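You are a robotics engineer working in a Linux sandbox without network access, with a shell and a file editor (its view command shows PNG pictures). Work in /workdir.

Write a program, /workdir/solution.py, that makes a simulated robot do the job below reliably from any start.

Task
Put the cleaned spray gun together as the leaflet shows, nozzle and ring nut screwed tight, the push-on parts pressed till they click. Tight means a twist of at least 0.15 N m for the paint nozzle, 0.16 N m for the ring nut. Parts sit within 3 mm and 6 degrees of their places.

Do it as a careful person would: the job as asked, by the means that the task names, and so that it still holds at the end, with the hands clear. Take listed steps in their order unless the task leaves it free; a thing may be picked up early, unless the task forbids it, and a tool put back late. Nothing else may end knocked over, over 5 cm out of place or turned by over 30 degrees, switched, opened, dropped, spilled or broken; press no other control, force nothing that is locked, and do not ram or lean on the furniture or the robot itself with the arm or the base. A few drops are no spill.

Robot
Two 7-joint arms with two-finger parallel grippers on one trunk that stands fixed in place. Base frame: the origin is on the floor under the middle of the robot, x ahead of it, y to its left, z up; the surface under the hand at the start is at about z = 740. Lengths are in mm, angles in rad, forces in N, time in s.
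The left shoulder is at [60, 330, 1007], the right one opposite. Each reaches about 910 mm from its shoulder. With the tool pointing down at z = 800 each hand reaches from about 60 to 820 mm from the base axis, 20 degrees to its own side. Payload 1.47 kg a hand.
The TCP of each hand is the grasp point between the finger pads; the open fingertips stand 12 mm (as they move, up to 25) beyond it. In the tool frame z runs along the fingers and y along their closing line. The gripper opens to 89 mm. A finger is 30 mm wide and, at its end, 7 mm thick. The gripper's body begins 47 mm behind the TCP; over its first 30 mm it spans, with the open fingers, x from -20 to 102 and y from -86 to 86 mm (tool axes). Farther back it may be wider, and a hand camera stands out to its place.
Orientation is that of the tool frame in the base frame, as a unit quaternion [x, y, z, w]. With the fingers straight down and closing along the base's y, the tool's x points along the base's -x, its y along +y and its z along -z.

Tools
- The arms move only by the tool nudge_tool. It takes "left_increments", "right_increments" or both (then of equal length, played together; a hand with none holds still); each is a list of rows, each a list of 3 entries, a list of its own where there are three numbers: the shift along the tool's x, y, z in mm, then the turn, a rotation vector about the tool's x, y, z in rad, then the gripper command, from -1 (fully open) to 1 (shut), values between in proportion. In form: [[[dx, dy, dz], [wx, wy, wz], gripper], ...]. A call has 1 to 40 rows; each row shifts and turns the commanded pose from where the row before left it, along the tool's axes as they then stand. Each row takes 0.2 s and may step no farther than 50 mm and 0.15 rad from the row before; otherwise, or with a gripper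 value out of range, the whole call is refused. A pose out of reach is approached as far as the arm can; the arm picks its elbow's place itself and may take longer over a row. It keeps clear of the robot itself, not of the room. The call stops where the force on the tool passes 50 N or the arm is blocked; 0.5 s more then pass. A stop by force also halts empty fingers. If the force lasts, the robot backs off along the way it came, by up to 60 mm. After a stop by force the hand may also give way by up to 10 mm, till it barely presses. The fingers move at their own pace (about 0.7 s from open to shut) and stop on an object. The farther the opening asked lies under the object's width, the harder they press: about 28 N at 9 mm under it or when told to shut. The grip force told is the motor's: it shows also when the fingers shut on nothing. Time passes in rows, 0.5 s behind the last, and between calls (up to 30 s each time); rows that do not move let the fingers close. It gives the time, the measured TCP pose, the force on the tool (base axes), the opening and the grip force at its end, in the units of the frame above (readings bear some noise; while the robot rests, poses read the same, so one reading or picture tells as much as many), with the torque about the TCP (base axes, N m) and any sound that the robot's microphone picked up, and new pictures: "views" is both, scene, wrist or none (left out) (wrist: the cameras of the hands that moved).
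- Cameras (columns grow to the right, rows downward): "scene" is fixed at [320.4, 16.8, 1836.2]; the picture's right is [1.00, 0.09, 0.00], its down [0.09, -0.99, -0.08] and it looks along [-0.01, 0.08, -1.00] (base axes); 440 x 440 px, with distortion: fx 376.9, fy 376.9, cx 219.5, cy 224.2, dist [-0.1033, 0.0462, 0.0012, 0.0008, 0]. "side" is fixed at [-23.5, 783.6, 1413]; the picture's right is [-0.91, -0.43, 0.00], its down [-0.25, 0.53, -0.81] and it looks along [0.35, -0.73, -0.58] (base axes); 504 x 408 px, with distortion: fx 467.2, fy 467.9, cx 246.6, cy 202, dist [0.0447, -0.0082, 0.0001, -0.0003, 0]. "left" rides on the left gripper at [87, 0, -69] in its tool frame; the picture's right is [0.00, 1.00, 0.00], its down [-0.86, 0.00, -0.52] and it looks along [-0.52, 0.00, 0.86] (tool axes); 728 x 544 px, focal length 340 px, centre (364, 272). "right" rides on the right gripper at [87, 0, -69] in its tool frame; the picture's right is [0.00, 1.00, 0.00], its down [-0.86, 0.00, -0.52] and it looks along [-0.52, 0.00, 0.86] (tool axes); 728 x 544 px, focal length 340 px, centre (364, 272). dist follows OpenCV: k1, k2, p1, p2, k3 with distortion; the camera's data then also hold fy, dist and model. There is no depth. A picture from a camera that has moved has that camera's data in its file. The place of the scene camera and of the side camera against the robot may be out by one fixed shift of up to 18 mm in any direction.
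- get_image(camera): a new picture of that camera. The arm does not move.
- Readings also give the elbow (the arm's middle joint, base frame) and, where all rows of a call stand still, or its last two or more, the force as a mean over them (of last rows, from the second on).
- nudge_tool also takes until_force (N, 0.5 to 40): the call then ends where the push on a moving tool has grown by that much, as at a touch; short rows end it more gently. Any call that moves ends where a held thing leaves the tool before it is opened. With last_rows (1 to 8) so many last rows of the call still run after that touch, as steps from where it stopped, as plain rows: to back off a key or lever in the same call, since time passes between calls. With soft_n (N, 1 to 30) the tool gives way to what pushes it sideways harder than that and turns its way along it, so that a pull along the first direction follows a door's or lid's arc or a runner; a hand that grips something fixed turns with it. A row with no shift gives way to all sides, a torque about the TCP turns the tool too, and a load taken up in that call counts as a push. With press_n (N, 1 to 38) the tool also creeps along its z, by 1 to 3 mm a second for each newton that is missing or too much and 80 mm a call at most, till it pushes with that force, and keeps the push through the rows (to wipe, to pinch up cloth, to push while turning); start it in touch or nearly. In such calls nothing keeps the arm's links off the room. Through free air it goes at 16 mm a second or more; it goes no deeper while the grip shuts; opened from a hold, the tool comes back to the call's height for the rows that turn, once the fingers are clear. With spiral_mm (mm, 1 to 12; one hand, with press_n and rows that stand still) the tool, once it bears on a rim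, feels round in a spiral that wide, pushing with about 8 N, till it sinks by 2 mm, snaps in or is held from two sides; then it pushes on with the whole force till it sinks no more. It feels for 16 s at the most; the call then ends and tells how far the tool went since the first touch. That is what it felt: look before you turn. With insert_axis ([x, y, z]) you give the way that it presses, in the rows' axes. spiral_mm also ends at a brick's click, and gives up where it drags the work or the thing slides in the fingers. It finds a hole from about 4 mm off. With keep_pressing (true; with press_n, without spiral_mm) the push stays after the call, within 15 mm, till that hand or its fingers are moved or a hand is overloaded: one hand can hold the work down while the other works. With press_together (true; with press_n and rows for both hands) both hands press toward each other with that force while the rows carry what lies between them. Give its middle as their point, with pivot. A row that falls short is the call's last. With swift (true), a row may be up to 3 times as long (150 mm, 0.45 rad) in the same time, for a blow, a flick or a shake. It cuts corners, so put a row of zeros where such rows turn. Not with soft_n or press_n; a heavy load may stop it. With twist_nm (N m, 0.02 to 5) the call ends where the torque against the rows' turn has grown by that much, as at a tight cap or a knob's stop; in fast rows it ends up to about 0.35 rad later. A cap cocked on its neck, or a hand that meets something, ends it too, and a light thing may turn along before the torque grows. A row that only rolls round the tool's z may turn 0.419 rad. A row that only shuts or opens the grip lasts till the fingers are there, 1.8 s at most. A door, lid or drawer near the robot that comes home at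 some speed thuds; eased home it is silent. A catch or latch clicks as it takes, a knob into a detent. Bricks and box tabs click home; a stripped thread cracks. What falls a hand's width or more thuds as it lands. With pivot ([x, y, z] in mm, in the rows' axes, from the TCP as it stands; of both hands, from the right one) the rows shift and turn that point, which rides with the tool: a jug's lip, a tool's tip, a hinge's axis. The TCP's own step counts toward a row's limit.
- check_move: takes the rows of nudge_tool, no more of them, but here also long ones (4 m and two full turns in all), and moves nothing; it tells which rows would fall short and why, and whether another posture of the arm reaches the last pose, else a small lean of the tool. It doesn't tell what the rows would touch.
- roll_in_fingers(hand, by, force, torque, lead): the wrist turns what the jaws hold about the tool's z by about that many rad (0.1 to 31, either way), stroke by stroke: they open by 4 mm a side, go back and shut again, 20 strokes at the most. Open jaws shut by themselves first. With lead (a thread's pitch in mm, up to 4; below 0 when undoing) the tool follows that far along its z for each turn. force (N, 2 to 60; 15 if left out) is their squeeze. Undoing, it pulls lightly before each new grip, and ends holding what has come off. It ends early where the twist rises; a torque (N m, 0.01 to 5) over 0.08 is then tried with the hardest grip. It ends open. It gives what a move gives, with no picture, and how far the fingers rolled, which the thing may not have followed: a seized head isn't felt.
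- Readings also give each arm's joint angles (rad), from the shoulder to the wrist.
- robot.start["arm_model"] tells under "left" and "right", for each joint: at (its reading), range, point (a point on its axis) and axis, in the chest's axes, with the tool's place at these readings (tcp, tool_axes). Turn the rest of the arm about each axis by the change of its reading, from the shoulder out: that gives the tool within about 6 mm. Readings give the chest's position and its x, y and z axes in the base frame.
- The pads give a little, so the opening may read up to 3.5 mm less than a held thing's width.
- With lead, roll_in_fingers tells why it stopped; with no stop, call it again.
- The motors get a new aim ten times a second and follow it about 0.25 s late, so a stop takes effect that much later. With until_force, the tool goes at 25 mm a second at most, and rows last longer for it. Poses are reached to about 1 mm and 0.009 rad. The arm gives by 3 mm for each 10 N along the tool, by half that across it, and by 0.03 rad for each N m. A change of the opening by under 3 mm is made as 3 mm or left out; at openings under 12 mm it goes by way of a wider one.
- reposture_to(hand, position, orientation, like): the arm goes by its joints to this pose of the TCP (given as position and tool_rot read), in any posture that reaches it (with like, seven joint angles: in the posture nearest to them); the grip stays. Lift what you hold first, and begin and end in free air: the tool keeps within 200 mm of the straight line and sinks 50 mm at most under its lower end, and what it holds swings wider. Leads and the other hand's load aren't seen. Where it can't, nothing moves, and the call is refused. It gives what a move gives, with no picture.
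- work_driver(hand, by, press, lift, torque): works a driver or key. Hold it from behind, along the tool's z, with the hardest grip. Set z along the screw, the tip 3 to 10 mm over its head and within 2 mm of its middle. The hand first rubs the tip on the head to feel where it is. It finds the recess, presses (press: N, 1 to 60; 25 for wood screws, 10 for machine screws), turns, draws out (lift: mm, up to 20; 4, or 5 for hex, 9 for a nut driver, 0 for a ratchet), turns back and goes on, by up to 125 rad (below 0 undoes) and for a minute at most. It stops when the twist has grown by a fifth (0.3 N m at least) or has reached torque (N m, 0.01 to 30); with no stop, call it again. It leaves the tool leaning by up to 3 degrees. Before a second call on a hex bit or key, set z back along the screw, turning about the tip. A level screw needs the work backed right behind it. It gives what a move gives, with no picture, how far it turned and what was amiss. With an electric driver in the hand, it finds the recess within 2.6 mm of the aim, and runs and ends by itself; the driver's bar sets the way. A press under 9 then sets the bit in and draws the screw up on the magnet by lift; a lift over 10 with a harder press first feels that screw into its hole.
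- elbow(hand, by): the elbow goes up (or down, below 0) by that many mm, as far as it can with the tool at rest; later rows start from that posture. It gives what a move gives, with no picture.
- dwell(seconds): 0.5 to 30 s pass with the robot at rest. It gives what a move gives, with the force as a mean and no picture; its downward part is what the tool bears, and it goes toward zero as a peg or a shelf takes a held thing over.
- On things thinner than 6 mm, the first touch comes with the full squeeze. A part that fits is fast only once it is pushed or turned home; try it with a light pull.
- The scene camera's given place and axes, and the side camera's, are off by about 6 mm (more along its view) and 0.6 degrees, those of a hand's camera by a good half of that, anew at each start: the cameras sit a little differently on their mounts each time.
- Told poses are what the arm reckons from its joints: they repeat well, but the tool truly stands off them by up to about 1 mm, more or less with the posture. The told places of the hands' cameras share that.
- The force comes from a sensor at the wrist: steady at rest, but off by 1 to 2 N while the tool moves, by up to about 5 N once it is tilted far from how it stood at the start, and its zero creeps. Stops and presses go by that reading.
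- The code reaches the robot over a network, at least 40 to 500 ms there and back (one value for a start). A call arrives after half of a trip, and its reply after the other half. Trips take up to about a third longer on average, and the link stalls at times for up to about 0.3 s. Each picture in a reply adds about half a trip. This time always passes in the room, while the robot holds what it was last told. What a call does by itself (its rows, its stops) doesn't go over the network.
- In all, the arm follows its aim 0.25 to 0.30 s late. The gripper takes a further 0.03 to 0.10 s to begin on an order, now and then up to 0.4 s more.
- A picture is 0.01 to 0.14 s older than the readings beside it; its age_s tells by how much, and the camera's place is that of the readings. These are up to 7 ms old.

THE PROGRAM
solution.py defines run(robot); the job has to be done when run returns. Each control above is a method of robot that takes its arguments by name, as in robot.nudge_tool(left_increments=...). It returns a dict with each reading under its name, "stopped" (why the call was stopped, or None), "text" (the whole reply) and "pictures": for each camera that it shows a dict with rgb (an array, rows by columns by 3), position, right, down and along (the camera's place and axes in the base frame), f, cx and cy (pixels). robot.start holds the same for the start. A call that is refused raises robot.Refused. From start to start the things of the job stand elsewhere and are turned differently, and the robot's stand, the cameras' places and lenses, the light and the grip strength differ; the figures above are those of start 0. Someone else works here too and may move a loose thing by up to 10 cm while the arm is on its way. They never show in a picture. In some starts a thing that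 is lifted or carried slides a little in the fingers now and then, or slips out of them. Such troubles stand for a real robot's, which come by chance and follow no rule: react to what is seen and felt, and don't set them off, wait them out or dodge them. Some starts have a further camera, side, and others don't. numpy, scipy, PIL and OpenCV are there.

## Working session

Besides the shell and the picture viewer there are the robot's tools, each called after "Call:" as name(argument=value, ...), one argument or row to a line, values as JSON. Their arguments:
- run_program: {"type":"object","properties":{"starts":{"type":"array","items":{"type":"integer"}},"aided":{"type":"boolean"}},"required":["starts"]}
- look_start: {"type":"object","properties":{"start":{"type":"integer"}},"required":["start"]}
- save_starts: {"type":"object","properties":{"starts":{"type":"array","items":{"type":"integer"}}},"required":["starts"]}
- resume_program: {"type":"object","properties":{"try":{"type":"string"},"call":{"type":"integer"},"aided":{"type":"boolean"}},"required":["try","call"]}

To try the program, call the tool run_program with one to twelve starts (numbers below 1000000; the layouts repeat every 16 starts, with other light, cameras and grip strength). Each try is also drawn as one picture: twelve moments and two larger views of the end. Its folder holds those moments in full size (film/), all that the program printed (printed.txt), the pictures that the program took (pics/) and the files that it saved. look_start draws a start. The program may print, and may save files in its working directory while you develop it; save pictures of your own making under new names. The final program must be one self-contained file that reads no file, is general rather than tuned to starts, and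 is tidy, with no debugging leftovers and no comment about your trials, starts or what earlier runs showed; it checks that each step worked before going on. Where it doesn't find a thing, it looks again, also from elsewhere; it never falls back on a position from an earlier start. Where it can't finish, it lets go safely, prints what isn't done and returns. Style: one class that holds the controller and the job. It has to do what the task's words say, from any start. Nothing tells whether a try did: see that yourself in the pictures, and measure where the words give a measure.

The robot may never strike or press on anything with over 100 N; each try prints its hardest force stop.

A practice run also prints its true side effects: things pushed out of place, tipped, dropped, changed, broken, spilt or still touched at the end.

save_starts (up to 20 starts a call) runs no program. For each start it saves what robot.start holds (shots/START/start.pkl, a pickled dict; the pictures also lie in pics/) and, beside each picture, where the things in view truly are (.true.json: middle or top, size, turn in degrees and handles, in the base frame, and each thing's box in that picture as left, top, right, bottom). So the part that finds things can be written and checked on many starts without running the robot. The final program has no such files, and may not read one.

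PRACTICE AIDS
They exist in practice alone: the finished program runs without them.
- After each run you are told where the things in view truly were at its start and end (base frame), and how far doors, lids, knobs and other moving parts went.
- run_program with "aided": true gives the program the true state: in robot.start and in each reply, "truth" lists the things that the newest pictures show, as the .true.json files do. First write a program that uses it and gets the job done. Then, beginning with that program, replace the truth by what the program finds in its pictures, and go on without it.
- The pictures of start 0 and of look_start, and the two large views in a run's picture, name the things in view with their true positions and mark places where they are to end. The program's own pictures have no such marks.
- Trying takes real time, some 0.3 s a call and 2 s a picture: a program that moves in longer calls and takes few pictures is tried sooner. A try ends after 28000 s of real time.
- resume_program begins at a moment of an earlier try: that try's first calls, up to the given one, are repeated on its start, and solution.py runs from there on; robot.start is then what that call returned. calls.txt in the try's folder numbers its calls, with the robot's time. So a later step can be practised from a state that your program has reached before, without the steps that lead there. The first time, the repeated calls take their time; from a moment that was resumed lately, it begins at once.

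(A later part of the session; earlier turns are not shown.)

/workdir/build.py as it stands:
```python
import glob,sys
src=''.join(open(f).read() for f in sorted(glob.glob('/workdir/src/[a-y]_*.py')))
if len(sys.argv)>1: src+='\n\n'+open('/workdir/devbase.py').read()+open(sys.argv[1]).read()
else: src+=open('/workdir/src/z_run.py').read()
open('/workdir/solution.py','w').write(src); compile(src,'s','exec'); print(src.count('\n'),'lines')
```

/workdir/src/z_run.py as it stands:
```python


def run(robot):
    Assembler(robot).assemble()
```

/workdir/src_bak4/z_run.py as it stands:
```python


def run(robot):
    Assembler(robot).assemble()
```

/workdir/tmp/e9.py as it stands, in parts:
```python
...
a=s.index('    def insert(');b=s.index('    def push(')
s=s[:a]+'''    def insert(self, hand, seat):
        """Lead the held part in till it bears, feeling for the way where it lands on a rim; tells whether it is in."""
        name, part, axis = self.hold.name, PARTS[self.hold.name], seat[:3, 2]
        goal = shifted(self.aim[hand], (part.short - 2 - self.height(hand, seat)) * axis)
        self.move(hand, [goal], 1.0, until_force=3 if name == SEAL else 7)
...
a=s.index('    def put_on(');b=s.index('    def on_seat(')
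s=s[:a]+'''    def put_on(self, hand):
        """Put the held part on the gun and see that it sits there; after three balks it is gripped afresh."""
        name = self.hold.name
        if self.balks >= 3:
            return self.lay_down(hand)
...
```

View /workdir/tmp/o.png

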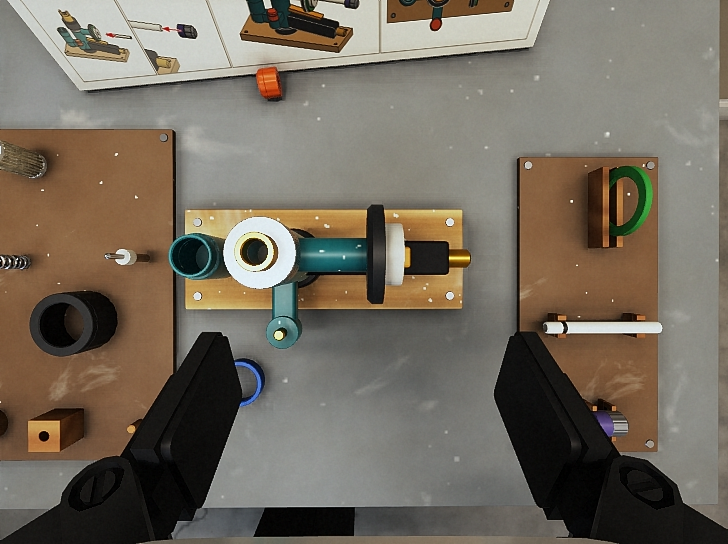

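```bash
cd /workdir; ./g 047 51 'strainer' 170 | head -40; echo; ./g 047 52 'spring' 170 | grep -v -e 'candidate.* 0\.[0-4]' | head -50; echo;  ./g 047 52 'suction' 170 | grep -v -e 'candidate.* 0\.[0-4]' | head -40
```

```text
===== tube strainer t=4151 real=2374
  plan tube strainer right direct True lean 30 az -90 held [ 1.17  0.   29.23] [ 0.87 -0.   -0.5 ] 0.7s
  CMP located tube strainer err [-0.94  2.34  1.1 ] tilt est 90.2 true 90.0
  CMP gripped w=20.6 s0=0.49 tube strainer err [-1.04  2.73  0.35] tilt est 90.2 true 90.0
   >> nudge_tool heard: thud
  DROPPED at [ -56.91 -240.61  134.48]
TRUTH tube strainer [-65.11 -69.38   9.99] foot/top [-2. 23.] tilt 90 yaw -152.0
SETBACK tube strainer (drop)
  SEARCH ['tube strainer']
   candidate tube strainer 0.00 [ -56.88 -241.05  108.85] [-0. -1. -0.]
   candidate tube strainer 0.21 [-143.65 -274.03   24.  ] [ 0.01 -1.    0.  ]
   candidate tube strainer 0.61 [-66.26 -67.51  10.73] [ 0.48 -0.88 -0.02]
  plan tube strainer right direct True lean 15 az 118 held [-2.5   0.   21.48] [-1. -0. -0.] 0.8s
SETBACK tube strainer the fingers met something
  SEARCH ['tube strainer']
   candidate tube strainer 0.62 [-66.31 -67.6   10.75] [ 0.46 -0.89 -0.02]
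   candidate tube strainer 0.19 [-143.84 -271.73   24.  ] [-0. -1.  0.]
   candidate tube strainer 0.63 [-66.39 -67.53  11.11] [ 0.46 -0.89 -0.04]
  plan tube strainer right direct False lean 20 az 115 held [14.07  0.   20.24] [-0.97 -0.    0.26] 1.5s
SETBACK tube strainer the fingers met something
  SEARCH ['tube strainer']
   candidate tube strainer 0.64 [-66.35 -67.46  10.82] [ 0.46 -0.88 -0.04]
   candidate tube strainer 0.20 [-144.03 -271.99   24.  ] [ 0.01 -1.   -0.  ]
   candidate tube strainer 0.64 [-66.34 -67.49  10.78] [ 0.46 -0.89 -0.04]
  plan tube strainer right direct False lean 20 az 115 held [13.07  0.   20.74] [-0.97 -0.    0.26] 1.4s
SETBACK tube strainer the fingers met something
  SEARCH ['tube strainer']
   candidate tube strainer 0.63 [-66.2  -67.6   10.71] [ 0.46 -0.89 -0.01]
   candidate tube strainer 0.16 [-143.74 -273.6    24.  ] [-0.01 -1.    0.  ]
   candidate tube strainer 0.63 [-66.19 -67.61  10.68] [ 0.46 -0.89 -0.01]
   candidate tube strainer 0.67 [-66.16 -67.48  10.5 ] [ 0.46 -0.89 -0.  ]
   candidate tube strainer 0.19 [-143.67 -277.72   23.99] [-0.02 -1.    0.  ]
   candidate tube strainer 0.67 [-66.17 -67.46  10.5 ] [ 0.47 -0.89 -0.  ]
   candidate tube strainer 0.58 [-66.12 -67.79  10.54] [ 0.46 -0.89  0.  ]
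   candidate tube strainer 0.20 [-144.84 -269.79   24.  ] [-0.01  1.    0.  ]
   candidate tube strainer 0.57 [-66.11 -67.79  10.57] [ 0.46 -0.89  0.  ]
SETBACK tube strainer it isn't to be found
  SEARCH ['tube strainer']
   candidate tube strainer 0.65 [-66.19 -67.36  10.82] [ 0.47 -0.88 -0.04]
   candidate tube strainer 0.19 [-143.68 -271.91   24.  ] [ 0.01 -1.   -0.  ]

===== valve spring t=476 real=333
  plan valve spring left direct True lean 15 az 15 held [17.66  0.   49.33] [-0.26 -0.   -0.97] 0.8s
   watch valve spring 0.33
  CMP located valve spring err [-2.36  0.56  0.64] tilt est 0.0 true 0.0
  CMP gripped w=12.0 s0=0.37 valve spring err [-2.35  0.7   0.92] tilt est 0.1 true 1.0
   >> nudge_tool heard: thud
  DROPPED at [ 36.98 -21.53 208.77]
TRUTH valve spring [109.94 -35.15   5.16] foot/top [-2. 14.] tilt 90 yaw -80.0
SETBACK valve spring (drop)
  SEARCH ['valve spring']
SETBACK valve spring there is no way to take it
  SEARCH ['valve spring']
SETBACK valve spring there is no way to take it
  SEARCH ['valve spring']
SETBACK valve spring there is no way to take it
  SEARCH ['valve spring']
SETBACK valve spring there is no way to take it
  SEARCH ['valve spring']
unreachable right [([523.0, 110.0, 970.0], np.float64(45.0)), ([523.0, 110.0, 907.0], np.float64(45.0)), ([501.0, 88.0, 959.0], np.float64(45.0))]
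unreachable right [([524.0, 111.0, 970.0], np.float64(45.0)), ([524.0, 111.0, 907.0], np.float64(45.0)), ([545.0, 132.0, 959.0], np.float64(45.0))]
unreachable right [([523.0, 110.0, 970.0], np.float64(45.0)), ([523.0, 110.0, 907.0], np.float64(45.0)), ([501.0, 88.0, 959.0], np.float64(45.0))]
unreachable right [([523.0, 110.0, 970.0], np.float64(45.0)), ([523.0, 110.0, 907.0], np.float64(45.0)), ([501.0, 88.0, 959.0], np.float64(45.0))]
unreachable right [([524.0, 111.0, 970.0], np.float64(45.0)), ([524.0, 111.0, 907.0], np.float64(45.0)), ([545.0, 132.0, 959.0], np.float64(45.0))]
unreachable right [([524.0, 111.0, 970.0], np.float64(45.0)), ([524.0, 111.0, 907.0], np.float64(45.0)), ([545.0, 132.0, 959.0], np.float64(45.0))]
  plan valve spring right direct True lean 56 az -73 held [-26.     0.    46.53] [ 0.5  -0.   -0.87] 7.9s
   watch valve spring 0.31
   watch valve spring 0.15
  SEARCH ['valve spring']
SETBACK valve spring something has been moved
unreachable right [([523.0, 110.0, 970.0], np.float64(45.0)), ([523.0, 110.0, 907.0], np.float64(45.0)), ([501.0, 88.0, 959.0], np.float64(45.0))]
unreachable right [([524.0, 111.0, 970.0], np.float64(45.0)), ([524.0, 111.0, 907.0], np.float64(45.0)), ([545.0, 132.0, 959.0], np.float64(45.0))]
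unreachable right [([523.0, 110.0, 970.0], np.float64(45.0)), ([523.0, 110.0, 907.0], np.float64(45.0)), ([501.0, 88.0, 959.0], np.float64(45.0))]
unreachable right [([523.0, 110.0, 970.0], np.float64(45.0)), ([523.0, 110.0, 907.0], np.float64(45.0)), ([501.0, 88.0, 959.0], np.float64(45.0))]
unreachable right [([524.0, 111.0, 970.0], np.float64(45.0)), ([524.0, 111.0, 907.0], np.float64(45.0)), ([545.0, 132.0, 959.0], np.float64(45.0))]
unreachable right [([524.0, 111.0, 970.0], np.float64(45.0)), ([524.0, 111.0, 907.0], np.float64(45.0)), ([545.0, 132.0, 959.0], np.float64(45.0))]
  plan valve spring right direct True lean 56 az -74 held [-26.     0.    46.53] [ 0.5  -0.   -0.87] 4.5s
   watch valve spring 0.13
  SEARCH ['valve spring']
SETBACK valve spring something has been moved
SETBACK valve spring there is no way to take it
  SEARCH ['valve spring']
SETBACK valve spring it isn't to be found
  SEARCH ['valve spring']
unreachable right [([523.0, 110.0, 970.0], np.float64(45.0)), ([523.0, 110.0, 907.0], np.float64(45.0)), ([501.0, 88.0, 959.0], np.float64(45.0))]
unreachable right [([524.0, 111.0, 970.0], np.float64(45.0)), ([524.0, 111.0, 907.0], np.float64(45.0)), ([545.0, 132.0, 959.0], np.float64(45.0))]
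unreachable right [([523.0, 110.0, 970.0], np.float64(45.0)), ([523.0, 110.0, 907.0], np.float64(45.0)), ([501.0, 88.0, 959.0], np.float64(45.0))]
unreachable right [([523.0, 110.0, 970.0], np.float64(45.0)), ([523.0, 110.0, 907.0], np.float64(45.0)), ([501.0, 88.0, 959.0], np.float64(45.0))]
unreachable right [([524.0, 111.0, 970.0], np.float64(45.0)), ([524.0, 111.0, 907.0], np.float64(45.0)), ([545.0, 132.0, 959.0], np.float64(45.0))]
unreachable right [([524.0, 111.0, 970.0], np.float64(45.0)), ([524.0, 111.0, 907.0], np.float64(45.0)), ([545.0, 132.0, 959.0], np.float64(45.0))]
  plan valve spring right direct True lean 56 az -73 held [-26.     0.    46.53] [ 0.5  -0.   -0.87] 6.9s

===== suction tube t=1826 real=1151
  plan suction tube right direct True lean 0 az 90 held [42.    0.   21.37] [-1. -0. -0.] 0.3s
  CMP located suction tube err [-1.4   0.45  0.33] tilt est 90.1 true 90.0
  CMP gripped w=9.6 s0=0.64 suction tube err [-2.16  0.25  0.31] tilt est 90.3 true 90.0
  DROPPED at [   1.16 -142.12  133.79]
TRUTH suction tube [ 110.94 -171.15    4.16] foot/top [ 0. 10.] tilt 90 yaw -11.0
SETBACK suction tube (drop)
  TRUE seat miss [110.74 -49.35 -95.84] tilt 90 yaw -11.0
  seat suction tube score 0.07 height -0.2 tilt 2.6 [0.04 2.36] yaw -0.0
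  TRUE seat miss [110.74 -49.35 -95.84] tilt 90 yaw -11.0
  seat suction tube score 0.10 height -1.1 tilt 2.5 [-0.11  1.79] yaw 0.0
  SEARCH ['suction tube']
SETBACK suction tube there is no way to take it
  SEARCH ['suction tube']
   candidate suction tube 0.85 [ 108.91 -170.81    6.4 ] [-0.18 -0.98  0.  ]
SETBACK suction tube there is no way to take it
  SEARCH ['suction tube']
SETBACK suction tube there is no way to take it
  SEARCH ['suction tube']
SETBACK suction tube there is no way to take it
  SEARCH ['suction tube']
SETBACK suction tube there is no way to take it
  SEARCH ['suction tube']
SETBACK suction tube there is no way to take it
  SEARCH ['suction tube']
   candidate suction tube 0.85 [ 108.71 -171.01    6.51] [-0.18 -0.98 -0.02]
   candidate suction tube 0.85 [ 108.71 -171.02    6.47] [-0.18 -0.98 -0.02]
SETBACK suction tube there is no way to take it
  SEARCH ['suction tube']
SETBACK suction tube it isn't to be found
  SEARCH ['suction tube']
unreachable right [([523.0, -12.0, 970.0], np.float64(90.0)), ([523.0, -12.0, 854.0], np.float64(90.0)), ([523.0, -42.0, 906.0], np.float64(90.0))]
unreachable right [([523.0, -15.0, 970.0], np.float64(90.0)), ([523.0, -15.0, 849.0], np.float64(90.0)), ([523.0, -58.0, 891.0], np.float64(90.0))]
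unreachable right [([523.0, -12.0, 970.0], np.float64(90.0)), ([523.0, -12.0, 854.0], np.float64(90.0)), ([523.0, -42.0, 906.0], np.float64(90.0))]
unreachable right [([523.0, -12.0, 970.0], np.float64(90.0)), ([523.0, -12.0, 854.0], np.float64(90.0)), ([523.0, -42.0, 906.0], np.float64(90.0))]
unreachable right [([523.0, -15.0, 970.0], np.float64(90.0)), ([523.0, -15.0, 849.0], np.float64(90.0)), ([523.0, -58.0, 891.0], np.float64(90.0))]
unreachable right [([523.0, -12.0, 970.0], np.float64(90.0)), ([523.0, -12.0, 854.0], np.float64(90.0)), ([523.0, -42.0, 906.0], np.float64(90.0))]
unreachable right [([523.0, -15.0, 970.0], np.float64(90.0)), ([523.0, -15.0, 849.0], np.float64(90.0)), ([523.0, -58.0, 891.0], np.float64(90.0))]
unreachable right [([523.0, -9.0, 970.0], np.float64(90.0)), ([523.0, -9.0, 858.0], np.float64(90.0)), ([523.0, -25.0, 916.0], np.float64(90.0))]
unreachable right [([523.0, -9.0, 970.0], np.float64(90.0)), ([523.0, -9.0, 858.0], np.float64(90.0)), ([523.0, -25.0, 916.0], np.float64(90.0))]
```

```bash
cd /workdir; ls runs/047_start52/my | grep -e spring -e tube | grep png | head -150 | tr '\n' ' ' | sed 's/.png//g' | cut -c1-2500; echo; ls runs/047_start51/my | grep strainer | grep png | head -30 | tr '\n' ' '; grep -n -A12 "plan tube strainer right direct True lean 15" runs/047_start51/log.txt | cut -c1-200; grep -n -m1 -A25 "plan tube strainer right direct False" runs/047_start51/log.txt | cut -c1-200
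```

```text
097_overlook_spring 098_approach_spring 099_approach_spring 100_close_on_spring 101_pick_spring 102_travel_spring 103_regroup_spring 104_overlook_spring 105_overlook_spring 106_overlook_spring 107_regroup_spring 108_overlook_spring 109_overlook_spring 110_overlook_spring 111_regroup_spring 112_overlook_spring 113_overlook_spring 114_overlook_spring 115_regroup_spring 116_overlook_spring 117_overlook_spring 118_overlook_spring 119_overlook_spring 120_overlook_spring 121_overlook_spring 122_overlook_spring 123_overlook_spring 124_overlook_spring 125_overlook_spring 126_overlook_spring 127_overlook_spring 128_overlook_spring 129_overlook_spring 130_overlook_spring 131_overlook_spring 132_overlook_spring 133_overlook_spring 134_overlook_spring 135_overlook_spring 136_overlook_spring 137_overlook_spring 138_overlook_spring 139_overlook_spring 140_overlook_spring 141_overlook_spring 142_overlook_spring 143_overlook_spring 144_regroup_spring 145_overlook_spring 146_overlook_spring 147_overlook_spring 148_overlook_spring 149_overlook_spring 150_overlook_spring 151_overlook_spring 152_overlook_spring 153_overlook_spring 154_overlook_spring 155_overlook_spring 156_overlook_spring 157_overlook_spring 158_overlook_spring 159_overlook_spring 160_overlook_spring 161_overlook_spring 162_overlook_spring 163_overlook_spring 164_overlook_spring 165_overlook_spring 166_overlook_spring 167_overlook_spring 168_overlook_spring 169_overlook_spring 170_overlook_spring 171_overlook_spring 172_overlook_spring 173_overlook_spring 174_approach_spring 175_overlook_spring 176_overlook_spring 177_overlook_spring 178_regroup_spring 179_overlook_spring 180_approach_spring 181_overlook_spring 182_overlook_spring 183_overlook_spring 184_overlook_spring 185_overlook_spring 186_overlook_spring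 187_overlook_spring 188_overlook_spring 189_overlook_spring 190_overlook_spring 191_overlook_spring 192_overlook_spring 193_overlook_spring 194_overlook_spring 195_overlook_spring 196_overlook_spring 197_overlook_spring 198_overlook_spring 199_overlook_spring 200_overlook_spring 201_overlook_spring 202_overlook_spring 203_overlook_spring 204_overlook_spring 205_overlook_spring 206_overlook_spring 207_overlook_spring 208_overlook_spring 209_regroup_spring 210_regroup_spring 211_overlook_spring 212_overlook_spring 213_overlook_spring 214_overlook_spring 215_overlook_spring 216_overlook_spring 217_overlook_spring 218_overlook_spring 219_overlook_spring 220_overlook_spring 221_overlook_spring 222_overlook_s

1000_overlook_strainer.png 1001_overlook_strainer.png 1002_overlook_strainer.png 1003_overlook_strainer.png 1004_overlook_strainer.png 1005_overlook_strainer.png 1006_regroup_strainer.png 1007_overlook_strainer.png 1008_overlook_strainer.png 1009_overlook_strainer.png 1010_overlook_strainer.png 1011_overlook_strainer.png 1012_overlook_strainer.png 1013_overlook_strainer.png 1014_overlook_strainer.png 1015_overlook_strainer.png 1016_overlook_strainer.png 1017_overlook_strainer.png 1018_overlook_strainer.png 1019_overlook_strainer.png 1020_overlook_strainer.png 1021_overlook_strainer.png 1022_overlook_strainer.png 1023_overlook_strainer.png 1024_overlook_strainer.png 1025_overlook_strainer.png 1026_overlook_strainer.png 1027_overlook_strainer.png 1028_overlook_strainer.png 1029_overlook_strainer.png 3036:  plan tube strainer right direct True lean 15 az 118 held [-2.5   0.   21.48] [-1. -0. -0.] 0.8s
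3037-move right True [ 369.15 -106.13  955.83] [ 0.46 -0.01  0.09] [-1.  -0.9  0.8]   
3038-look right my/827_overlook_strainer bias [-0.79  1.16  0.36]
3039-   watch air baffle 0.68
3040-   watch tube strainer 0.40
3041-grip right 31 31.5 0.0 [-1.1 -0.8  0.8]
3042-move right True [ 382.24 -103.1   830.79] [ 0.57 -0.55  0.48] [-0.8 -0.8  0.9]   
3043-look right my/828_approach_strainer bias [-0.84  0.69 -0.6 ]
3044-   watch tube strainer 0.46
3045-move right True [389.72 -98.26 797.04] [ 0.14  0.25 -0.53] [-1.1 -1.   0.6]   
3046-look right my/829_approach_strainer bias [-0.91  0.42  0.4 ]
3047-   watch tube strainer 0.43
3048-   >> nudge_tool stopped in row 5 (right hand): the force on the tool changed by as much as was asked; the commanded pose now lies on the row's line, as far along as the tool got
--
3215:  plan tube strainer right direct True lean 15 az 118 held [-2.5   0.   21.48] [-1. -0. -0.] 1.9s
3216-move right True [ 369.21 -106.22  955.83] [0.55 0.12 0.23] [-1.  -0.8  0.7]   
3217-look right my/887_overlook_strainer bias [-0.49  1.17  0.26]
3218-   watch air baffle 0.68
3219-   watch tube strainer 0.42
3220-grip right 31 30.8 0.2 [-0.9 -0.8  0.7]
3221-move right True [ 381.74 -101.67  830.4 ] [-0.14  0.14 -0.23] [-1.  -0.6  0.9]   
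3222-look right my/888_approach_strainer bias [-0.79  0.69  0.69]
3223-   watch tube strainer 0.46
3224-move right True [389.4  -97.96 796.77] [ 0.21 -0.15  0.32] [-1.  -0.3  1. ]   
3225-look right my/889_approach_strainer bias [0.01 0.48 0.03]
3226-   watch tube strainer 0.43
3227-   >> nudge_tool stopped in row 5 (right hand): the force on the tool changed by as much as was asked; the commanded pose now lies on the row's line, as far along as the tool got
3064:  plan tube strainer right direct False lean 20 az 115 held [14.07  0.   20.24] [-0.97 -0.    0.26] 1.5s
3065-move right True [ 369.03 -106.15  955.83] [-0.29  1.02 -0.27] [-1.1 -0.7  0.8]   
3066-look right my/834_overlook_strainer bias [-0.79  1.16  0.69]
3067-   watch air baffle 0.67
3068-   watch tube strainer 0.41
3069-grip right 31 30.8 0.1 [-1.1 -0.8  0.9]
3070-move right True [380.6  -99.45 831.21] [1.21 0.52 0.18] [-1.  -0.6  0.7]   
3071-look right my/835_approach_strainer bias [-0.6   0.45  0.65]
3072-   watch tube strainer 0.50
3073-move right True [ 391.16 -101.66  797.53] [-0.65 -0.28 -0.08] [-0.9 -0.9  0.7]   
3074-look right my/836_approach_strainer bias [-0.55  0.06  0.01]
3075-   watch tube strainer 0.47
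3076-   >> nudge_tool stopped in row 6 (right hand): the force on the tool changed by as much as was asked; the commanded pose now lies on the row's line, as far along as the tool got
3077-move right False [ 399.5  -104.32  774.21] [-3.35  1.29 10.69] [-0.9 -0.9  1.1] {'until_force': 3} stopped in row 6 (right hand): the force on the tool changed by as much as was asked; the comman
3078-SETBACK tube strainer the fingers met something
3079-look right my/837_regroup_strainer bias [-0.71  0.67  0.45]
3080-move right True [385.88 -99.48 813.44] [-1.19 -0.55 -0.59] [-0.8 -1.   0.7]   
3081-  SEARCH ['tube strainer']
3082-move right True [ 289.86 -186.07  971.64] [ 0.22 -1.27 -0.4 ] [-1.  -0.7  0.7]   
3083-grip right 88.8 88.5 0.1 [-0.9 -0.8  0.8]
3084-look right my/838_overlook_strainer bias [-0.9   1.36  0.77]
3085-move right True [ 448.56 -106.07  955.83] [-0.96  0.12  0.24] [-1.2 -0.7  0.5]   
3086-look right my/839_overlook_strainer bias [-0.43  0.8   0.41]
3087-move right True [289.86 -26.07 971.64] [-0.19 -0.93 -0.13] [-1.  -0.9  0.5]   
3088-look right my/840_overlook_strainer bias [-0.73  1.34  0.19]
3089-   candidate tube strainer 0.64 [-66.35 -67.46  10.82] [ 0.46 -0.88 -0.04]
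```

```bash
cd /workdir/tmp; cat > t55.py <<'E'
import cv2,glob,sys,numpy as np
ims=[cv2.resize(cv2.imread(glob.glob(f'/workdir/runs/{a.split(":")[0]}/my/{a.split(":")[1]}_*.png')[0]),None,fx=0.75,fy=0.75,interpolation=cv2.INTER_AREA) for a in sys.argv[1:]]
while len(ims)%2: ims.append(0*ims[0])
cv2.imwrite('/workdir/tmp/o.png',np.vstack([np.hstack(ims[i:i+2]) for i in range(0,len(ims),2)]))
E
python3 t55.py 047_start51:829 047_start51:837 047_start52:104 047_start52:174; sed -n 3049p ../runs/047_start51/log.txt | cut -c1-120; ./../g 047 52 spring >/dev/null 2>&1; cd ..; ./g 047 52 spring | grep candidate | head -20
```

```text
move right False [394.95 -94.62 772.67] [-3.25 -2.46 12.83] [-0.8 -0.8  1.1] {'until_force': 3} stopped in row 5 (right 
   candidate valve spring 0.05 [ 33.9   -7.94 172.78] [-0.03  0.01  1.  ]
   candidate valve spring 0.72 [108.56 -34.85   6.23] [ 0.98  0.18 -0.02]
   candidate valve spring 0.39 [24.68 92.2  21.28] [ 1.   -0.01 -0.04]
   candidate valve spring 0.15 [96.97 81.79 17.8 ] [-0. -0.  1.]
   candidate valve spring 0.33 [126.36 194.55   6.28] [ 0.   -1.   -0.01]
   candidate valve spring 0.35 [ -25.15 -142.31   21.15] [ 1.   -0.01 -0.03]
   candidate valve spring 0.30 [37.23 67.   21.44] [ 0.01 -1.   -0.04]
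   candidate valve spring 0.19 [ 37.26 -19.79  21.22] [ 0.01 -1.    0.01]
   candidate valve spring 0.11 [176.22  91.07   6.72] [ 0.37  0.93 -0.07]
   candidate valve spring 0.70 [108.15 -35.05   6.08] [ 0.98  0.18 -0.  ]
   candidate valve spring 0.70 [108.15 -35.05   6.22] [ 0.98  0.18 -0.  ]
   candidate valve spring 0.33 [125.76 199.25   6.27] [-0.   -1.   -0.01]
   candidate valve spring 0.29 [108.61  97.74  17.8 ] [-0. -0.  1.]
   candidate valve spring 0.09 [188.05 177.28  17.8 ] [-0. -0.  1.]
   candidate valve spring 0.33 [35.63 91.98 21.79] [ 1.   -0.01  0.02]
   candidate valve spring 0.27 [38.87 66.98 21.22] [-0.   -1.   -0.01]
   candidate valve spring 0.16 [ 39.01 -12.37  21.19] [-0.01 -1.    0.02]
   candidate valve spring 0.00 [ 18.16 -94.97  32.8 ] [0. 0. 1.]
   candidate valve spring 0.70 [108.22 -35.     6.24] [ 0.99  0.17 -0.01]
   candidate valve spring 0.70 [108.19 -35.01   6.04] [ 0.99  0.17 -0.01]
```

View /workdir/tmp/o.png

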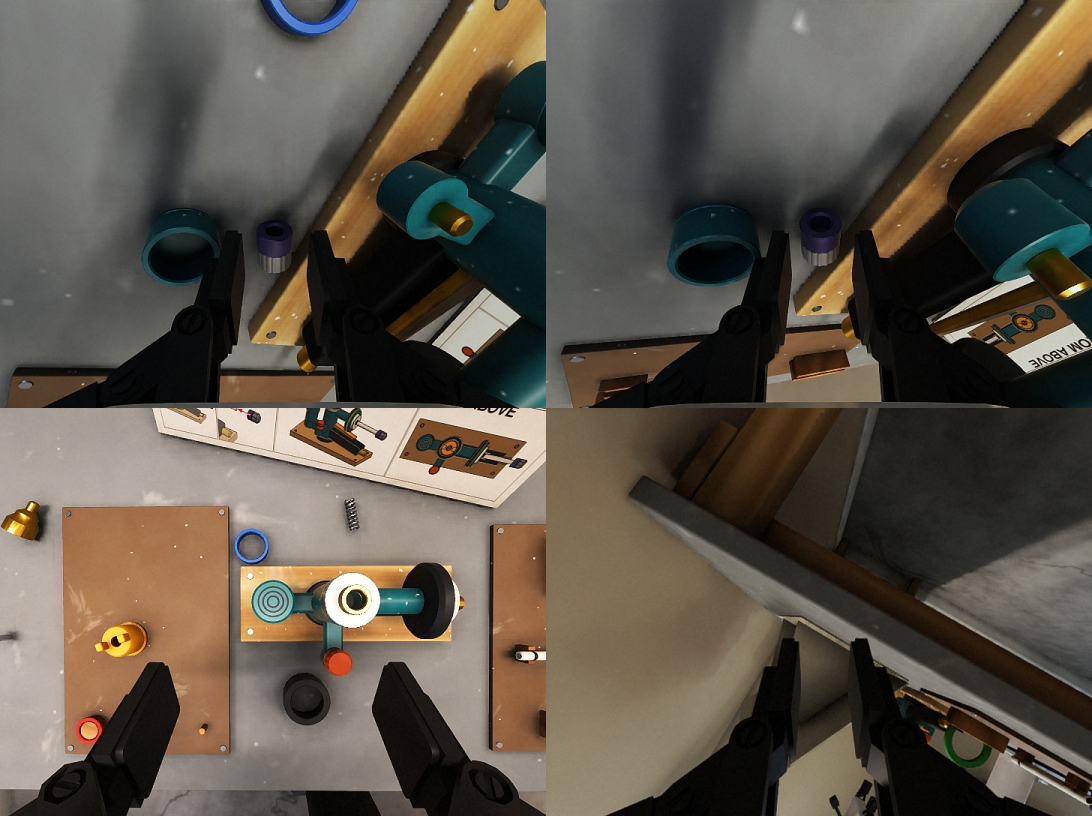

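```bash
cd /workdir; cp -r src src_bak5; python3 build.py tmp/full.py
```

```text
1988 lines
```

Call:
run_program(
  starts=[53,54,55,56,57,58,59,60],
  aided=true,
)

```text
start 53: the program ran to its end; ended at 1054 s after 621 calls; force stops 0; side effects: none; picture: runs/048_start53/film.png
truly, at the start (base frame, mm): valve spring middle [581.0, 214.0, 758.0], turned -71.0 degrees; valve stem middle [524.0, -15.0, 766.0], turned -122.0 degrees; nozzle seal middle [275.0, 240.0, 757.0], turned -90.0 degrees; air baffle middle [347.0, 16.0, 746.0], turned -17.0 degrees; air cap middle [319.0, -85.0, 761.0], turned 138.0 degrees; air filter middle [268.0, 5.0, 761.0], turned -103.0 degrees; paint nozzle middle [325.0, -175.0, 754.0], turned 62.0 degrees; ring nut middle [472.0, 169.0, 760.0], turned -173.0 degrees; filter cover middle [630.0, 263.0, 750.0], turned 102.0 degrees; fan knob middle [313.0, 143.0, 754.0], turned -61.0 degrees; cup gasket middle [473.0, -317.0, 775.0], turned -180.0 degrees; suction tube middle [364.0, -310.0, 763.0], turned 0.0 degrees; tube strainer middle [281.0, -314.0, 764.0], turned 180.0 degrees; leaflet middle [727.0, -85.0, 873.0], turned -76.0 degrees
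truly, at the end (base frame, mm): valve spring middle [425.0, -40.0, 863.0], turned -114.0 degrees; valve stem middle [426.0, -40.0, 882.0], turned 178.0 degrees; nozzle seal middle [425.0, -40.0, 867.0], turned -106.0 degrees; air baffle middle [426.0, -39.0, 871.0], turned -122.0 degrees; air cap middle [425.0, -40.0, 898.0], turned 90.0 degrees; air filter middle [425.0, 21.0, 811.0], turned -87.0 degrees; paint nozzle middle [425.0, -40.0, 890.0], turned 80.0 degrees; ring nut middle [425.0, -40.0, 872.0], turned 165.0 degrees; filter cover middle [425.0, 20.0, 827.0], turned 42.0 degrees; fan knob middle [369.0, -40.0, 819.0], turned -61.0 degrees; cup gasket middle [425.0, -114.0, 840.0], turned -180.0 degrees; suction tube middle [425.0, -162.0, 840.0], turned 0.0 degrees; tube strainer middle [425.0, -214.0, 840.0], turned 178.0 degrees; flow cup middle [460.0, 460.0, 781.0], turned -90.0 degrees; paint sieve middle [360.0, 460.0, 762.0], turned -90.0 degrees; bubble level middle [280.0, 460.0, 759.0], turned -90.0 degrees
nozzle seal it doesn't sit in its place | cup gasket it doesn't lie as planned | The spray gun is put together. | END t=1054 real=808

start 54: the program ran to its end; ended at 1139 s after 640 calls; force stops 0; side effects: none; picture: runs/048_start54/film.png
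truly, at the start (base frame, mm): valve spring middle [300.0, -90.0, 758.0], turned -157.0 degrees; valve stem middle [401.0, -61.0, 766.0], turned -92.0 degrees; nozzle seal middle [325.0, 240.0, 757.0], turned -90.0 degrees; air baffle middle [318.0, -187.0, 746.0], turned 49.0 degrees; air cap middle [441.0, 367.0, 761.0], turned -64.0 degrees; air filter middle [502.0, 360.0, 761.0], turned 32.0 degrees; paint nozzle middle [406.0, -147.0, 754.0], turned -1.0 degrees; ring nut middle [452.0, 179.0, 760.0], turned -75.0 degrees; filter cover middle [544.0, 219.0, 756.0], turned -144.0 degrees; fan knob middle [577.0, -111.0, 748.0], turned 148.0 degrees; cup gasket middle [523.0, -317.0, 775.0], turned 180.0 degrees; suction tube middle [414.0, -310.0, 763.0], turned 0.0 degrees; tube strainer middle [331.0, -314.0, 764.0], turned 180.0 degrees
truly, at the end (base frame, mm): valve spring middle [475.0, -40.0, 863.0], turned -173.0 degrees; valve stem middle [475.0, -40.0, 882.0], turned 12.0 degrees; nozzle seal middle [476.0, -40.0, 867.0], turned -165.0 degrees; air baffle middle [475.0, -40.0, 871.0], turned 48.0 degrees; air cap middle [475.0, -40.0, 898.0], turned -90.0 degrees; air filter middle [475.0, 21.0, 811.0], turned -12.0 degrees; paint nozzle middle [475.0, -40.0, 890.0], turned 71.0 degrees; ring nut middle [475.0, -40.0, 872.0], turned -100.0 degrees; filter cover middle [475.0, 20.0, 827.0], turned 171.0 degrees; fan knob middle [419.0, -40.0, 819.0], turned 147.0 degrees; cup gasket middle [475.0, -115.0, 840.0], turned 0.0 degrees; suction tube middle [475.0, -162.0, 840.0], turned 1.0 degrees; tube strainer middle [475.0, -214.0, 840.0], turned 178.0 degrees; bubble level middle [330.0, 460.0, 759.0], turned -90.0 degrees; paint sieve middle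 [410.0, 460.0, 762.0], turned -90.0 degrees; flow cup middle [510.0, 460.0, 781.0], turned -90.0 degrees
air filter something has been moved | cup gasket it doesn't go on | cup gasket it can't be put on as it is held | The spray gun is put together. | END t=1139 real=827

start 55: the program ran to its end; ended at 1214 s after 613 calls; force stops 0; side effects: none; picture: runs/048_start55/film.png
truly, at the start (base frame, mm): valve spring middle [313.0, -39.0, 758.0], turned 94.0 degrees; valve stem middle [353.0, 118.0, 766.0], turned 123.0 degrees; nozzle seal middle [325.0, 390.0, 757.0], turned -90.0 degrees; air baffle middle [561.0, 419.0, 752.0], turned 58.0 degrees; air cap middle [530.0, 344.0, 767.0], turned -26.0 degrees; air filter middle [633.0, 424.0, 761.0], turned 70.0 degrees; paint nozzle middle [383.0, 179.0, 754.0], turned 69.0 degrees; ring nut middle [550.0, 219.0, 760.0], turned 51.0 degrees; filter cover middle [381.0, 284.0, 756.0], turned -179.0 degrees; fan knob middle [405.0, 34.0, 748.0], turned 120.0 degrees; cup gasket middle [523.0, -167.0, 775.0], turned -180.0 degrees; suction tube middle [414.0, -160.0, 763.0], turned 0.0 degrees; tube strainer middle [331.0, -164.0, 764.0], turned 180.0 degrees
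truly, at the end (base frame, mm): valve spring middle [475.0, 110.0, 863.0], turned 125.0 degrees; valve stem middle [476.0, 110.0, 882.0], turned 152.0 degrees; nozzle seal middle [475.0, 110.0, 867.0], turned -137.0 degrees; air baffle middle [475.0, 110.0, 871.0], turned 13.0 degrees; air cap middle [475.0, 110.0, 898.0], turned -90.0 degrees; air filter middle [474.0, 170.0, 811.0], turned 11.0 degrees; paint nozzle middle [475.0, 110.0, 890.0], turned 41.0 degrees; ring nut middle [475.0, 110.0, 872.0], turned 25.0 degrees; filter cover middle [475.0, 170.0, 827.0], turned 136.0 degrees; fan knob middle [419.0, 110.0, 819.0], turned 135.0 degrees; cup gasket middle [475.0, 36.0, 840.0], turned -180.0 degrees; suction tube middle [475.0, -12.0, 840.0], turned 0.0 degrees; tube strainer middle [475.0, -64.0, 840.0], turned 179.0 degrees; bubble level middle [330.0, 610.0, 759.0], turned -90.0 degrees; paint sieve middle [410.0, 610.0, 762.0], turned -90.0 degrees; flow cup middle [510.0, 610.0, 781.0], turned -90.0 degrees
The spray gun is put together. | END t=1214 real=865

start 56: the program ran to its end; ended at 1153 s after 658 calls; force stops 0; side effects: none; picture: runs/048_start56/film.png
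truly, at the start (base frame, mm): valve spring middle [419.0, -8.0, 758.0], turned 63.0 degrees; valve stem middle [355.0, -138.0, 766.0], turned 42.0 degrees; nozzle seal middle [325.0, 240.0, 757.0], turned -90.0 degrees; air baffle middle [587.0, -146.0, 746.0], turned -77.0 degrees; air cap middle [545.0, 60.0, 764.0], turned -161.0 degrees; air filter middle [484.0, 138.0, 767.0], turned 109.0 degrees; paint nozzle middle [412.0, -196.0, 751.0], turned -7.0 degrees; ring nut middle [343.0, 300.0, 758.0], turned -93.0 degrees; filter cover middle [302.0, -52.0, 750.0], turned 131.0 degrees; fan knob middle [442.0, 83.0, 754.0], turned -131.0 degrees; cup gasket middle [523.0, -317.0, 775.0], turned -180.0 degrees; suction tube middle [414.0, -310.0, 763.0], turned 0.0 degrees; tube strainer middle [331.0, -314.0, 764.0], turned 180.0 degrees
truly, at the end (base frame, mm): valve spring middle [475.0, -39.0, 863.0], turned -30.0 degrees; valve stem middle [475.0, -40.0, 882.0], turned 27.0 degrees; nozzle seal middle [475.0, -41.0, 867.0], turned -123.0 degrees; air baffle middle [475.0, -41.0, 871.0], turned -75.0 degrees; air cap middle [476.0, -40.0, 898.0], turned 89.0 degrees; air filter middle [475.0, 21.0, 811.0], turned 80.0 degrees; paint nozzle middle [475.0, -40.0, 890.0], turned -122.0 degrees; ring nut middle [475.0, -40.0, 872.0], turned -129.0 degrees; filter cover middle [475.0, 20.0, 827.0], turned 146.0 degrees; fan knob middle [419.0, -40.0, 819.0], turned -122.0 degrees; cup gasket middle [475.0, -114.0, 840.0], turned -180.0 degrees; suction tube middle [475.0, -162.0, 840.0], turned 1.0 degrees; tube strainer middle [475.0, -214.0, 840.0], turned 178.0 degrees; bubble level middle [330.0, 460.0, 759.0], turned -90.0 degrees; paint sieve middle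 [410.0, 460.0, 762.0], turned -90.0 degrees; flow cup middle [510.0, 460.0, 781.0], turned -90.0 degrees
valve spring something has been moved | paint nozzle the hand was stopped on its way | The spray gun is put together. | END t=1152 real=867

start 57: the program ran to its end; ended at 1230 s after 654 calls; force stops 0; side effects: none; picture: runs/048_start57/film.png
truly, at the start (base frame, mm): valve spring middle [417.0, 201.0, 764.0], turned -35.0 degrees; valve stem middle [346.0, 454.0, 766.0], turned -158.0 degrees; nozzle seal middle [325.0, 340.0, 757.0], turned -90.0 degrees; air baffle middle [542.0, 62.0, 746.0], turned 50.0 degrees; air cap middle [637.0, 382.0, 761.0], turned 12.0 degrees; air filter middle [520.0, 239.0, 767.0], turned -147.0 degrees; paint nozzle middle [376.0, 11.0, 754.0], turned 36.0 degrees; ring nut middle [300.0, 154.0, 758.0], turned 66.0 degrees; filter cover middle [541.0, 372.0, 756.0], turned 30.0 degrees; fan knob middle [396.0, 111.0, 748.0], turned 83.0 degrees; cup gasket middle [523.0, -217.0, 775.0], turned 180.0 degrees; suction tube middle [414.0, -210.0, 763.0], turned 0.0 degrees; tube strainer middle [331.0, -214.0, 764.0], turned 180.0 degrees
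truly, at the end (base frame, mm): valve spring middle [476.0, 60.0, 863.0], turned -53.0 degrees; nozzle seal middle [475.0, 61.0, 867.0], turned 123.0 degrees; air baffle middle [475.0, 61.0, 871.0], turned 15.0 degrees; air cap middle [475.0, 60.0, 898.0], turned -88.0 degrees; air filter middle [475.0, 120.0, 811.0], turned -169.0 degrees; paint nozzle middle [475.0, 60.0, 890.0], turned -38.0 degrees; ring nut middle [475.0, 60.0, 872.0], turned 88.0 degrees; filter cover middle [475.0, 120.0, 827.0], turned -30.0 degrees; fan knob middle [419.0, 60.0, 819.0], turned -22.0 degrees; cup gasket middle [475.0, -15.0, 840.0], turned 180.0 degrees; suction tube middle [475.0, -62.0, 840.0], turned 0.0 degrees; tube strainer middle [475.0, -114.0, 840.0], turned 176.0 degrees; bubble level middle [330.0, 560.0, 759.0], turned -90.0 degrees; paint sieve middle [410.0, 560.0, 762.0], turned -90.0 degrees; flow cup middle [510.0, 560.0, 781.0], turned -90.0 degrees; stopwatch middle [330.0, 705.0, 749.0], turned -102.0 degrees
paint nozzle something has been moved | The spray gun is put together. | END t=1230 real=841

start 58: the program ran to its end; ended at 1089 s after 605 calls; force stops 0; side effects: none; picture: runs/048_start58/film.png
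truly, at the start (base frame, mm): valve spring middle [298.0, -62.0, 758.0], turned 77.0 degrees; valve stem middle [426.0, 537.0, 766.0], turned 46.0 degrees; nozzle seal middle [275.0, 390.0, 757.0], turned -90.0 degrees; air baffle middle [222.0, 110.0, 746.0], turned -76.0 degrees; air cap middle [317.0, 494.0, 761.0], turned -125.0 degrees; air filter middle [307.0, 342.0, 767.0], turned 2.0 degrees; paint nozzle middle [350.0, 292.0, 760.0], turned 102.0 degrees; ring nut middle [292.0, 31.0, 754.0], turned 86.0 degrees; filter cover middle [475.0, 288.0, 756.0], turned 96.0 degrees; fan knob middle [493.0, 435.0, 753.0], turned 99.0 degrees; cup gasket middle [473.0, -167.0, 775.0], turned 180.0 degrees; suction tube middle [364.0, -160.0, 763.0], turned 0.0 degrees; tube strainer middle [281.0, -164.0, 764.0], turned 180.0 degrees
truly, at the end (base frame, mm): valve spring middle [425.0, 110.0, 863.0], turned 125.0 degrees; valve stem middle [426.0, 110.0, 882.0], turned -14.0 degrees; nozzle seal middle [425.0, 110.0, 867.0], turned -128.0 degrees; air baffle middle [425.0, 110.0, 871.0], turned -46.0 degrees; air cap middle [425.0, 109.0, 898.0], turned 91.0 degrees; air filter middle [425.0, 170.0, 811.0], turned -42.0 degrees; paint nozzle middle [425.0, 110.0, 890.0], turned -1.0 degrees; ring nut middle [425.0, 110.0, 872.0], turned 106.0 degrees; filter cover middle [425.0, 170.0, 827.0], turned 36.0 degrees; fan knob middle [369.0, 110.0, 819.0], turned -7.0 degrees; cup gasket middle [425.0, 35.0, 840.0], turned 180.0 degrees; suction tube middle [425.0, -12.0, 840.0], turned 1.0 degrees; tube strainer middle [425.0, -64.0, 840.0], turned 179.0 degrees; flow cup middle [460.0, 610.0, 781.0], turned -90.0 degrees; paint sieve middle [360.0, 610.0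, 762.0], turned -90.0 degrees; bubble level middle [280.0, 610.0, 759.0], turned -90.0 degrees
air cap something has been moved | The spray gun is put together. | END t=1089 real=793

start 59: the program ran to its end; ended at 975 s after 578 calls; force stops 0; side effects: none; picture: runs/048_start59/film.png
truly, at the start (base frame, mm): valve spring middle [358.0, -42.0, 758.0], turned -110.0 degrees; valve stem middle [319.0, 127.0, 766.0], turned 50.0 degrees; nozzle seal middle [325.0, 390.0, 757.0], turned -90.0 degrees; air baffle middle [314.0, 490.0, 746.0], turned -53.0 degrees; air cap middle [391.0, 68.0, 761.0], turned 166.0 degrees; air filter middle [281.0, 148.0, 761.0], turned -4.0 degrees; paint nozzle middle [289.0, -16.0, 754.0], turned 30.0 degrees; ring nut middle [590.0, 93.0, 754.0], turned -82.0 degrees; filter cover middle [322.0, 76.0, 750.0], turned -165.0 degrees; fan knob middle [690.0, 357.0, 748.0], turned 43.0 degrees; cup gasket middle [523.0, -167.0, 775.0], turned -180.0 degrees; suction tube middle [414.0, -160.0, 763.0], turned 0.0 degrees; tube strainer middle [331.0, -164.0, 764.0], turned 180.0 degrees; flow cup middle [510.0, 610.0, 781.0], turned -90.0 degrees; paint sieve middle [410.0, 610.0, 762.0], turned -90.0 degrees; bubble level middle [330.0, 610.0, 759.0], turned -90.0 degrees
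truly, at the end (base frame, mm): valve spring middle [475.0, 110.0, 863.0], turned -98.0 degrees; valve stem middle [476.0, 110.0, 882.0], turned 80.0 degrees; nozzle seal middle [475.0, 110.0, 867.0], turned -136.0 degrees; air baffle middle [475.0, 110.0, 871.0], turned -113.0 degrees; air cap middle [475.0, 110.0, 898.0], turned -89.0 degrees; air filter middle [475.0, 171.0, 811.0], turned -6.0 degrees; paint nozzle middle [475.0, 110.0, 890.0], turned 67.0 degrees; ring nut middle [475.0, 110.0, 872.0], turned -74.0 degrees; filter cover middle [475.0, 170.0, 827.0], turned 180.0 degrees; fan knob middle [419.0, 110.0, 819.0], turned 43.0 degrees; cup gasket middle [475.0, 36.0, 840.0], turned -180.0 degrees; suction tube middle [475.0, -12.0, 840.0], turned 0.0 degrees; tube strainer middle [475.0, -64.0, 840.0], turned 179.0 degrees; paint sieve middle [410.0, 610.0, 762.0], turned -90.0 degrees; bubble level middle [330.0, 610.0, 759.0], turned -90.0 degrees; flow cup middle [510.0, 610.0, 781.0], turned -90.0 degrees
The spray gun is put together. | END t=975 real=778

start 60: the program ran to its end; ended at 1219 s after 702 calls; force stops 0; side effects: none; picture: runs/048_start60/film.png
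truly, at the start (base frame, mm): valve spring middle [412.0, -32.0, 758.0], turned 69.0 degrees; valve stem middle [435.0, 62.0, 766.0], turned -165.0 degrees; nozzle seal middle [375.0, 290.0, 757.0], turned -90.0 degrees; air baffle middle [361.0, 43.0, 746.0], turned -71.0 degrees; air cap middle [325.0, 202.0, 764.0], turned -145.0 degrees; air filter middle [598.0, 267.0, 767.0], turned 152.0 degrees; paint nozzle middle [504.0, 226.0, 760.0], turned 10.0 degrees; ring nut middle [439.0, 391.0, 754.0], turned -2.0 degrees; filter cover middle [593.0, 51.0, 750.0], turned -95.0 degrees; fan knob middle [540.0, 335.0, 753.0], turned 152.0 degrees; cup gasket middle [573.0, -267.0, 775.0], turned -180.0 degrees; suction tube middle [464.0, -260.0, 763.0], turned 0.0 degrees; tube strainer middle [381.0, -264.0, 764.0], turned 180.0 degrees; bubble level middle [380.0, 510.0, 759.0], turned -90.0 degrees; paint sieve middle [460.0, 510.0, 762.0], turned -90.0 degrees
truly, at the end (base frame, mm): valve spring middle [525.0, 11.0, 863.0], turned 50.0 degrees; valve stem middle [525.0, 11.0, 882.0], turned -135.0 degrees; nozzle seal middle [525.0, 10.0, 867.0], turned -107.0 degrees; air baffle middle [525.0, 10.0, 871.0], turned -56.0 degrees; air cap middle [525.0, 10.0, 898.0], turned -90.0 degrees; air filter middle [525.0, 70.0, 811.0], turned 34.0 degrees; paint nozzle middle [525.0, 10.0, 890.0], turned -9.0 degrees; ring nut middle [525.0, 10.0, 872.0], turned -39.0 degrees; filter cover middle [525.0, 70.0, 827.0], turned 160.0 degrees; fan knob middle [469.0, 10.0, 819.0], turned -14.0 degrees; cup gasket middle [525.0, -64.0, 840.0], turned -180.0 degrees; suction tube middle [525.0, -112.0, 840.0], turned 0.0 degrees; tube strainer middle [525.0, -164.0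, 840.0], turned 178.0 degrees; bubble level middle [380.0, 510.0, 759.0], turned -90.0 degrees; paint sieve middle [460.0, 510.0, 762.0], turned -90.0 degrees; flow cup middle [560.0, 510.0, 781.0], turned -90.0 degrees
air filter it can't be lifted | nozzle seal the hand was stopped on its way | nozzle seal it doesn't sit in its place | The spray gun is put together. | END t=1218 real=886
```

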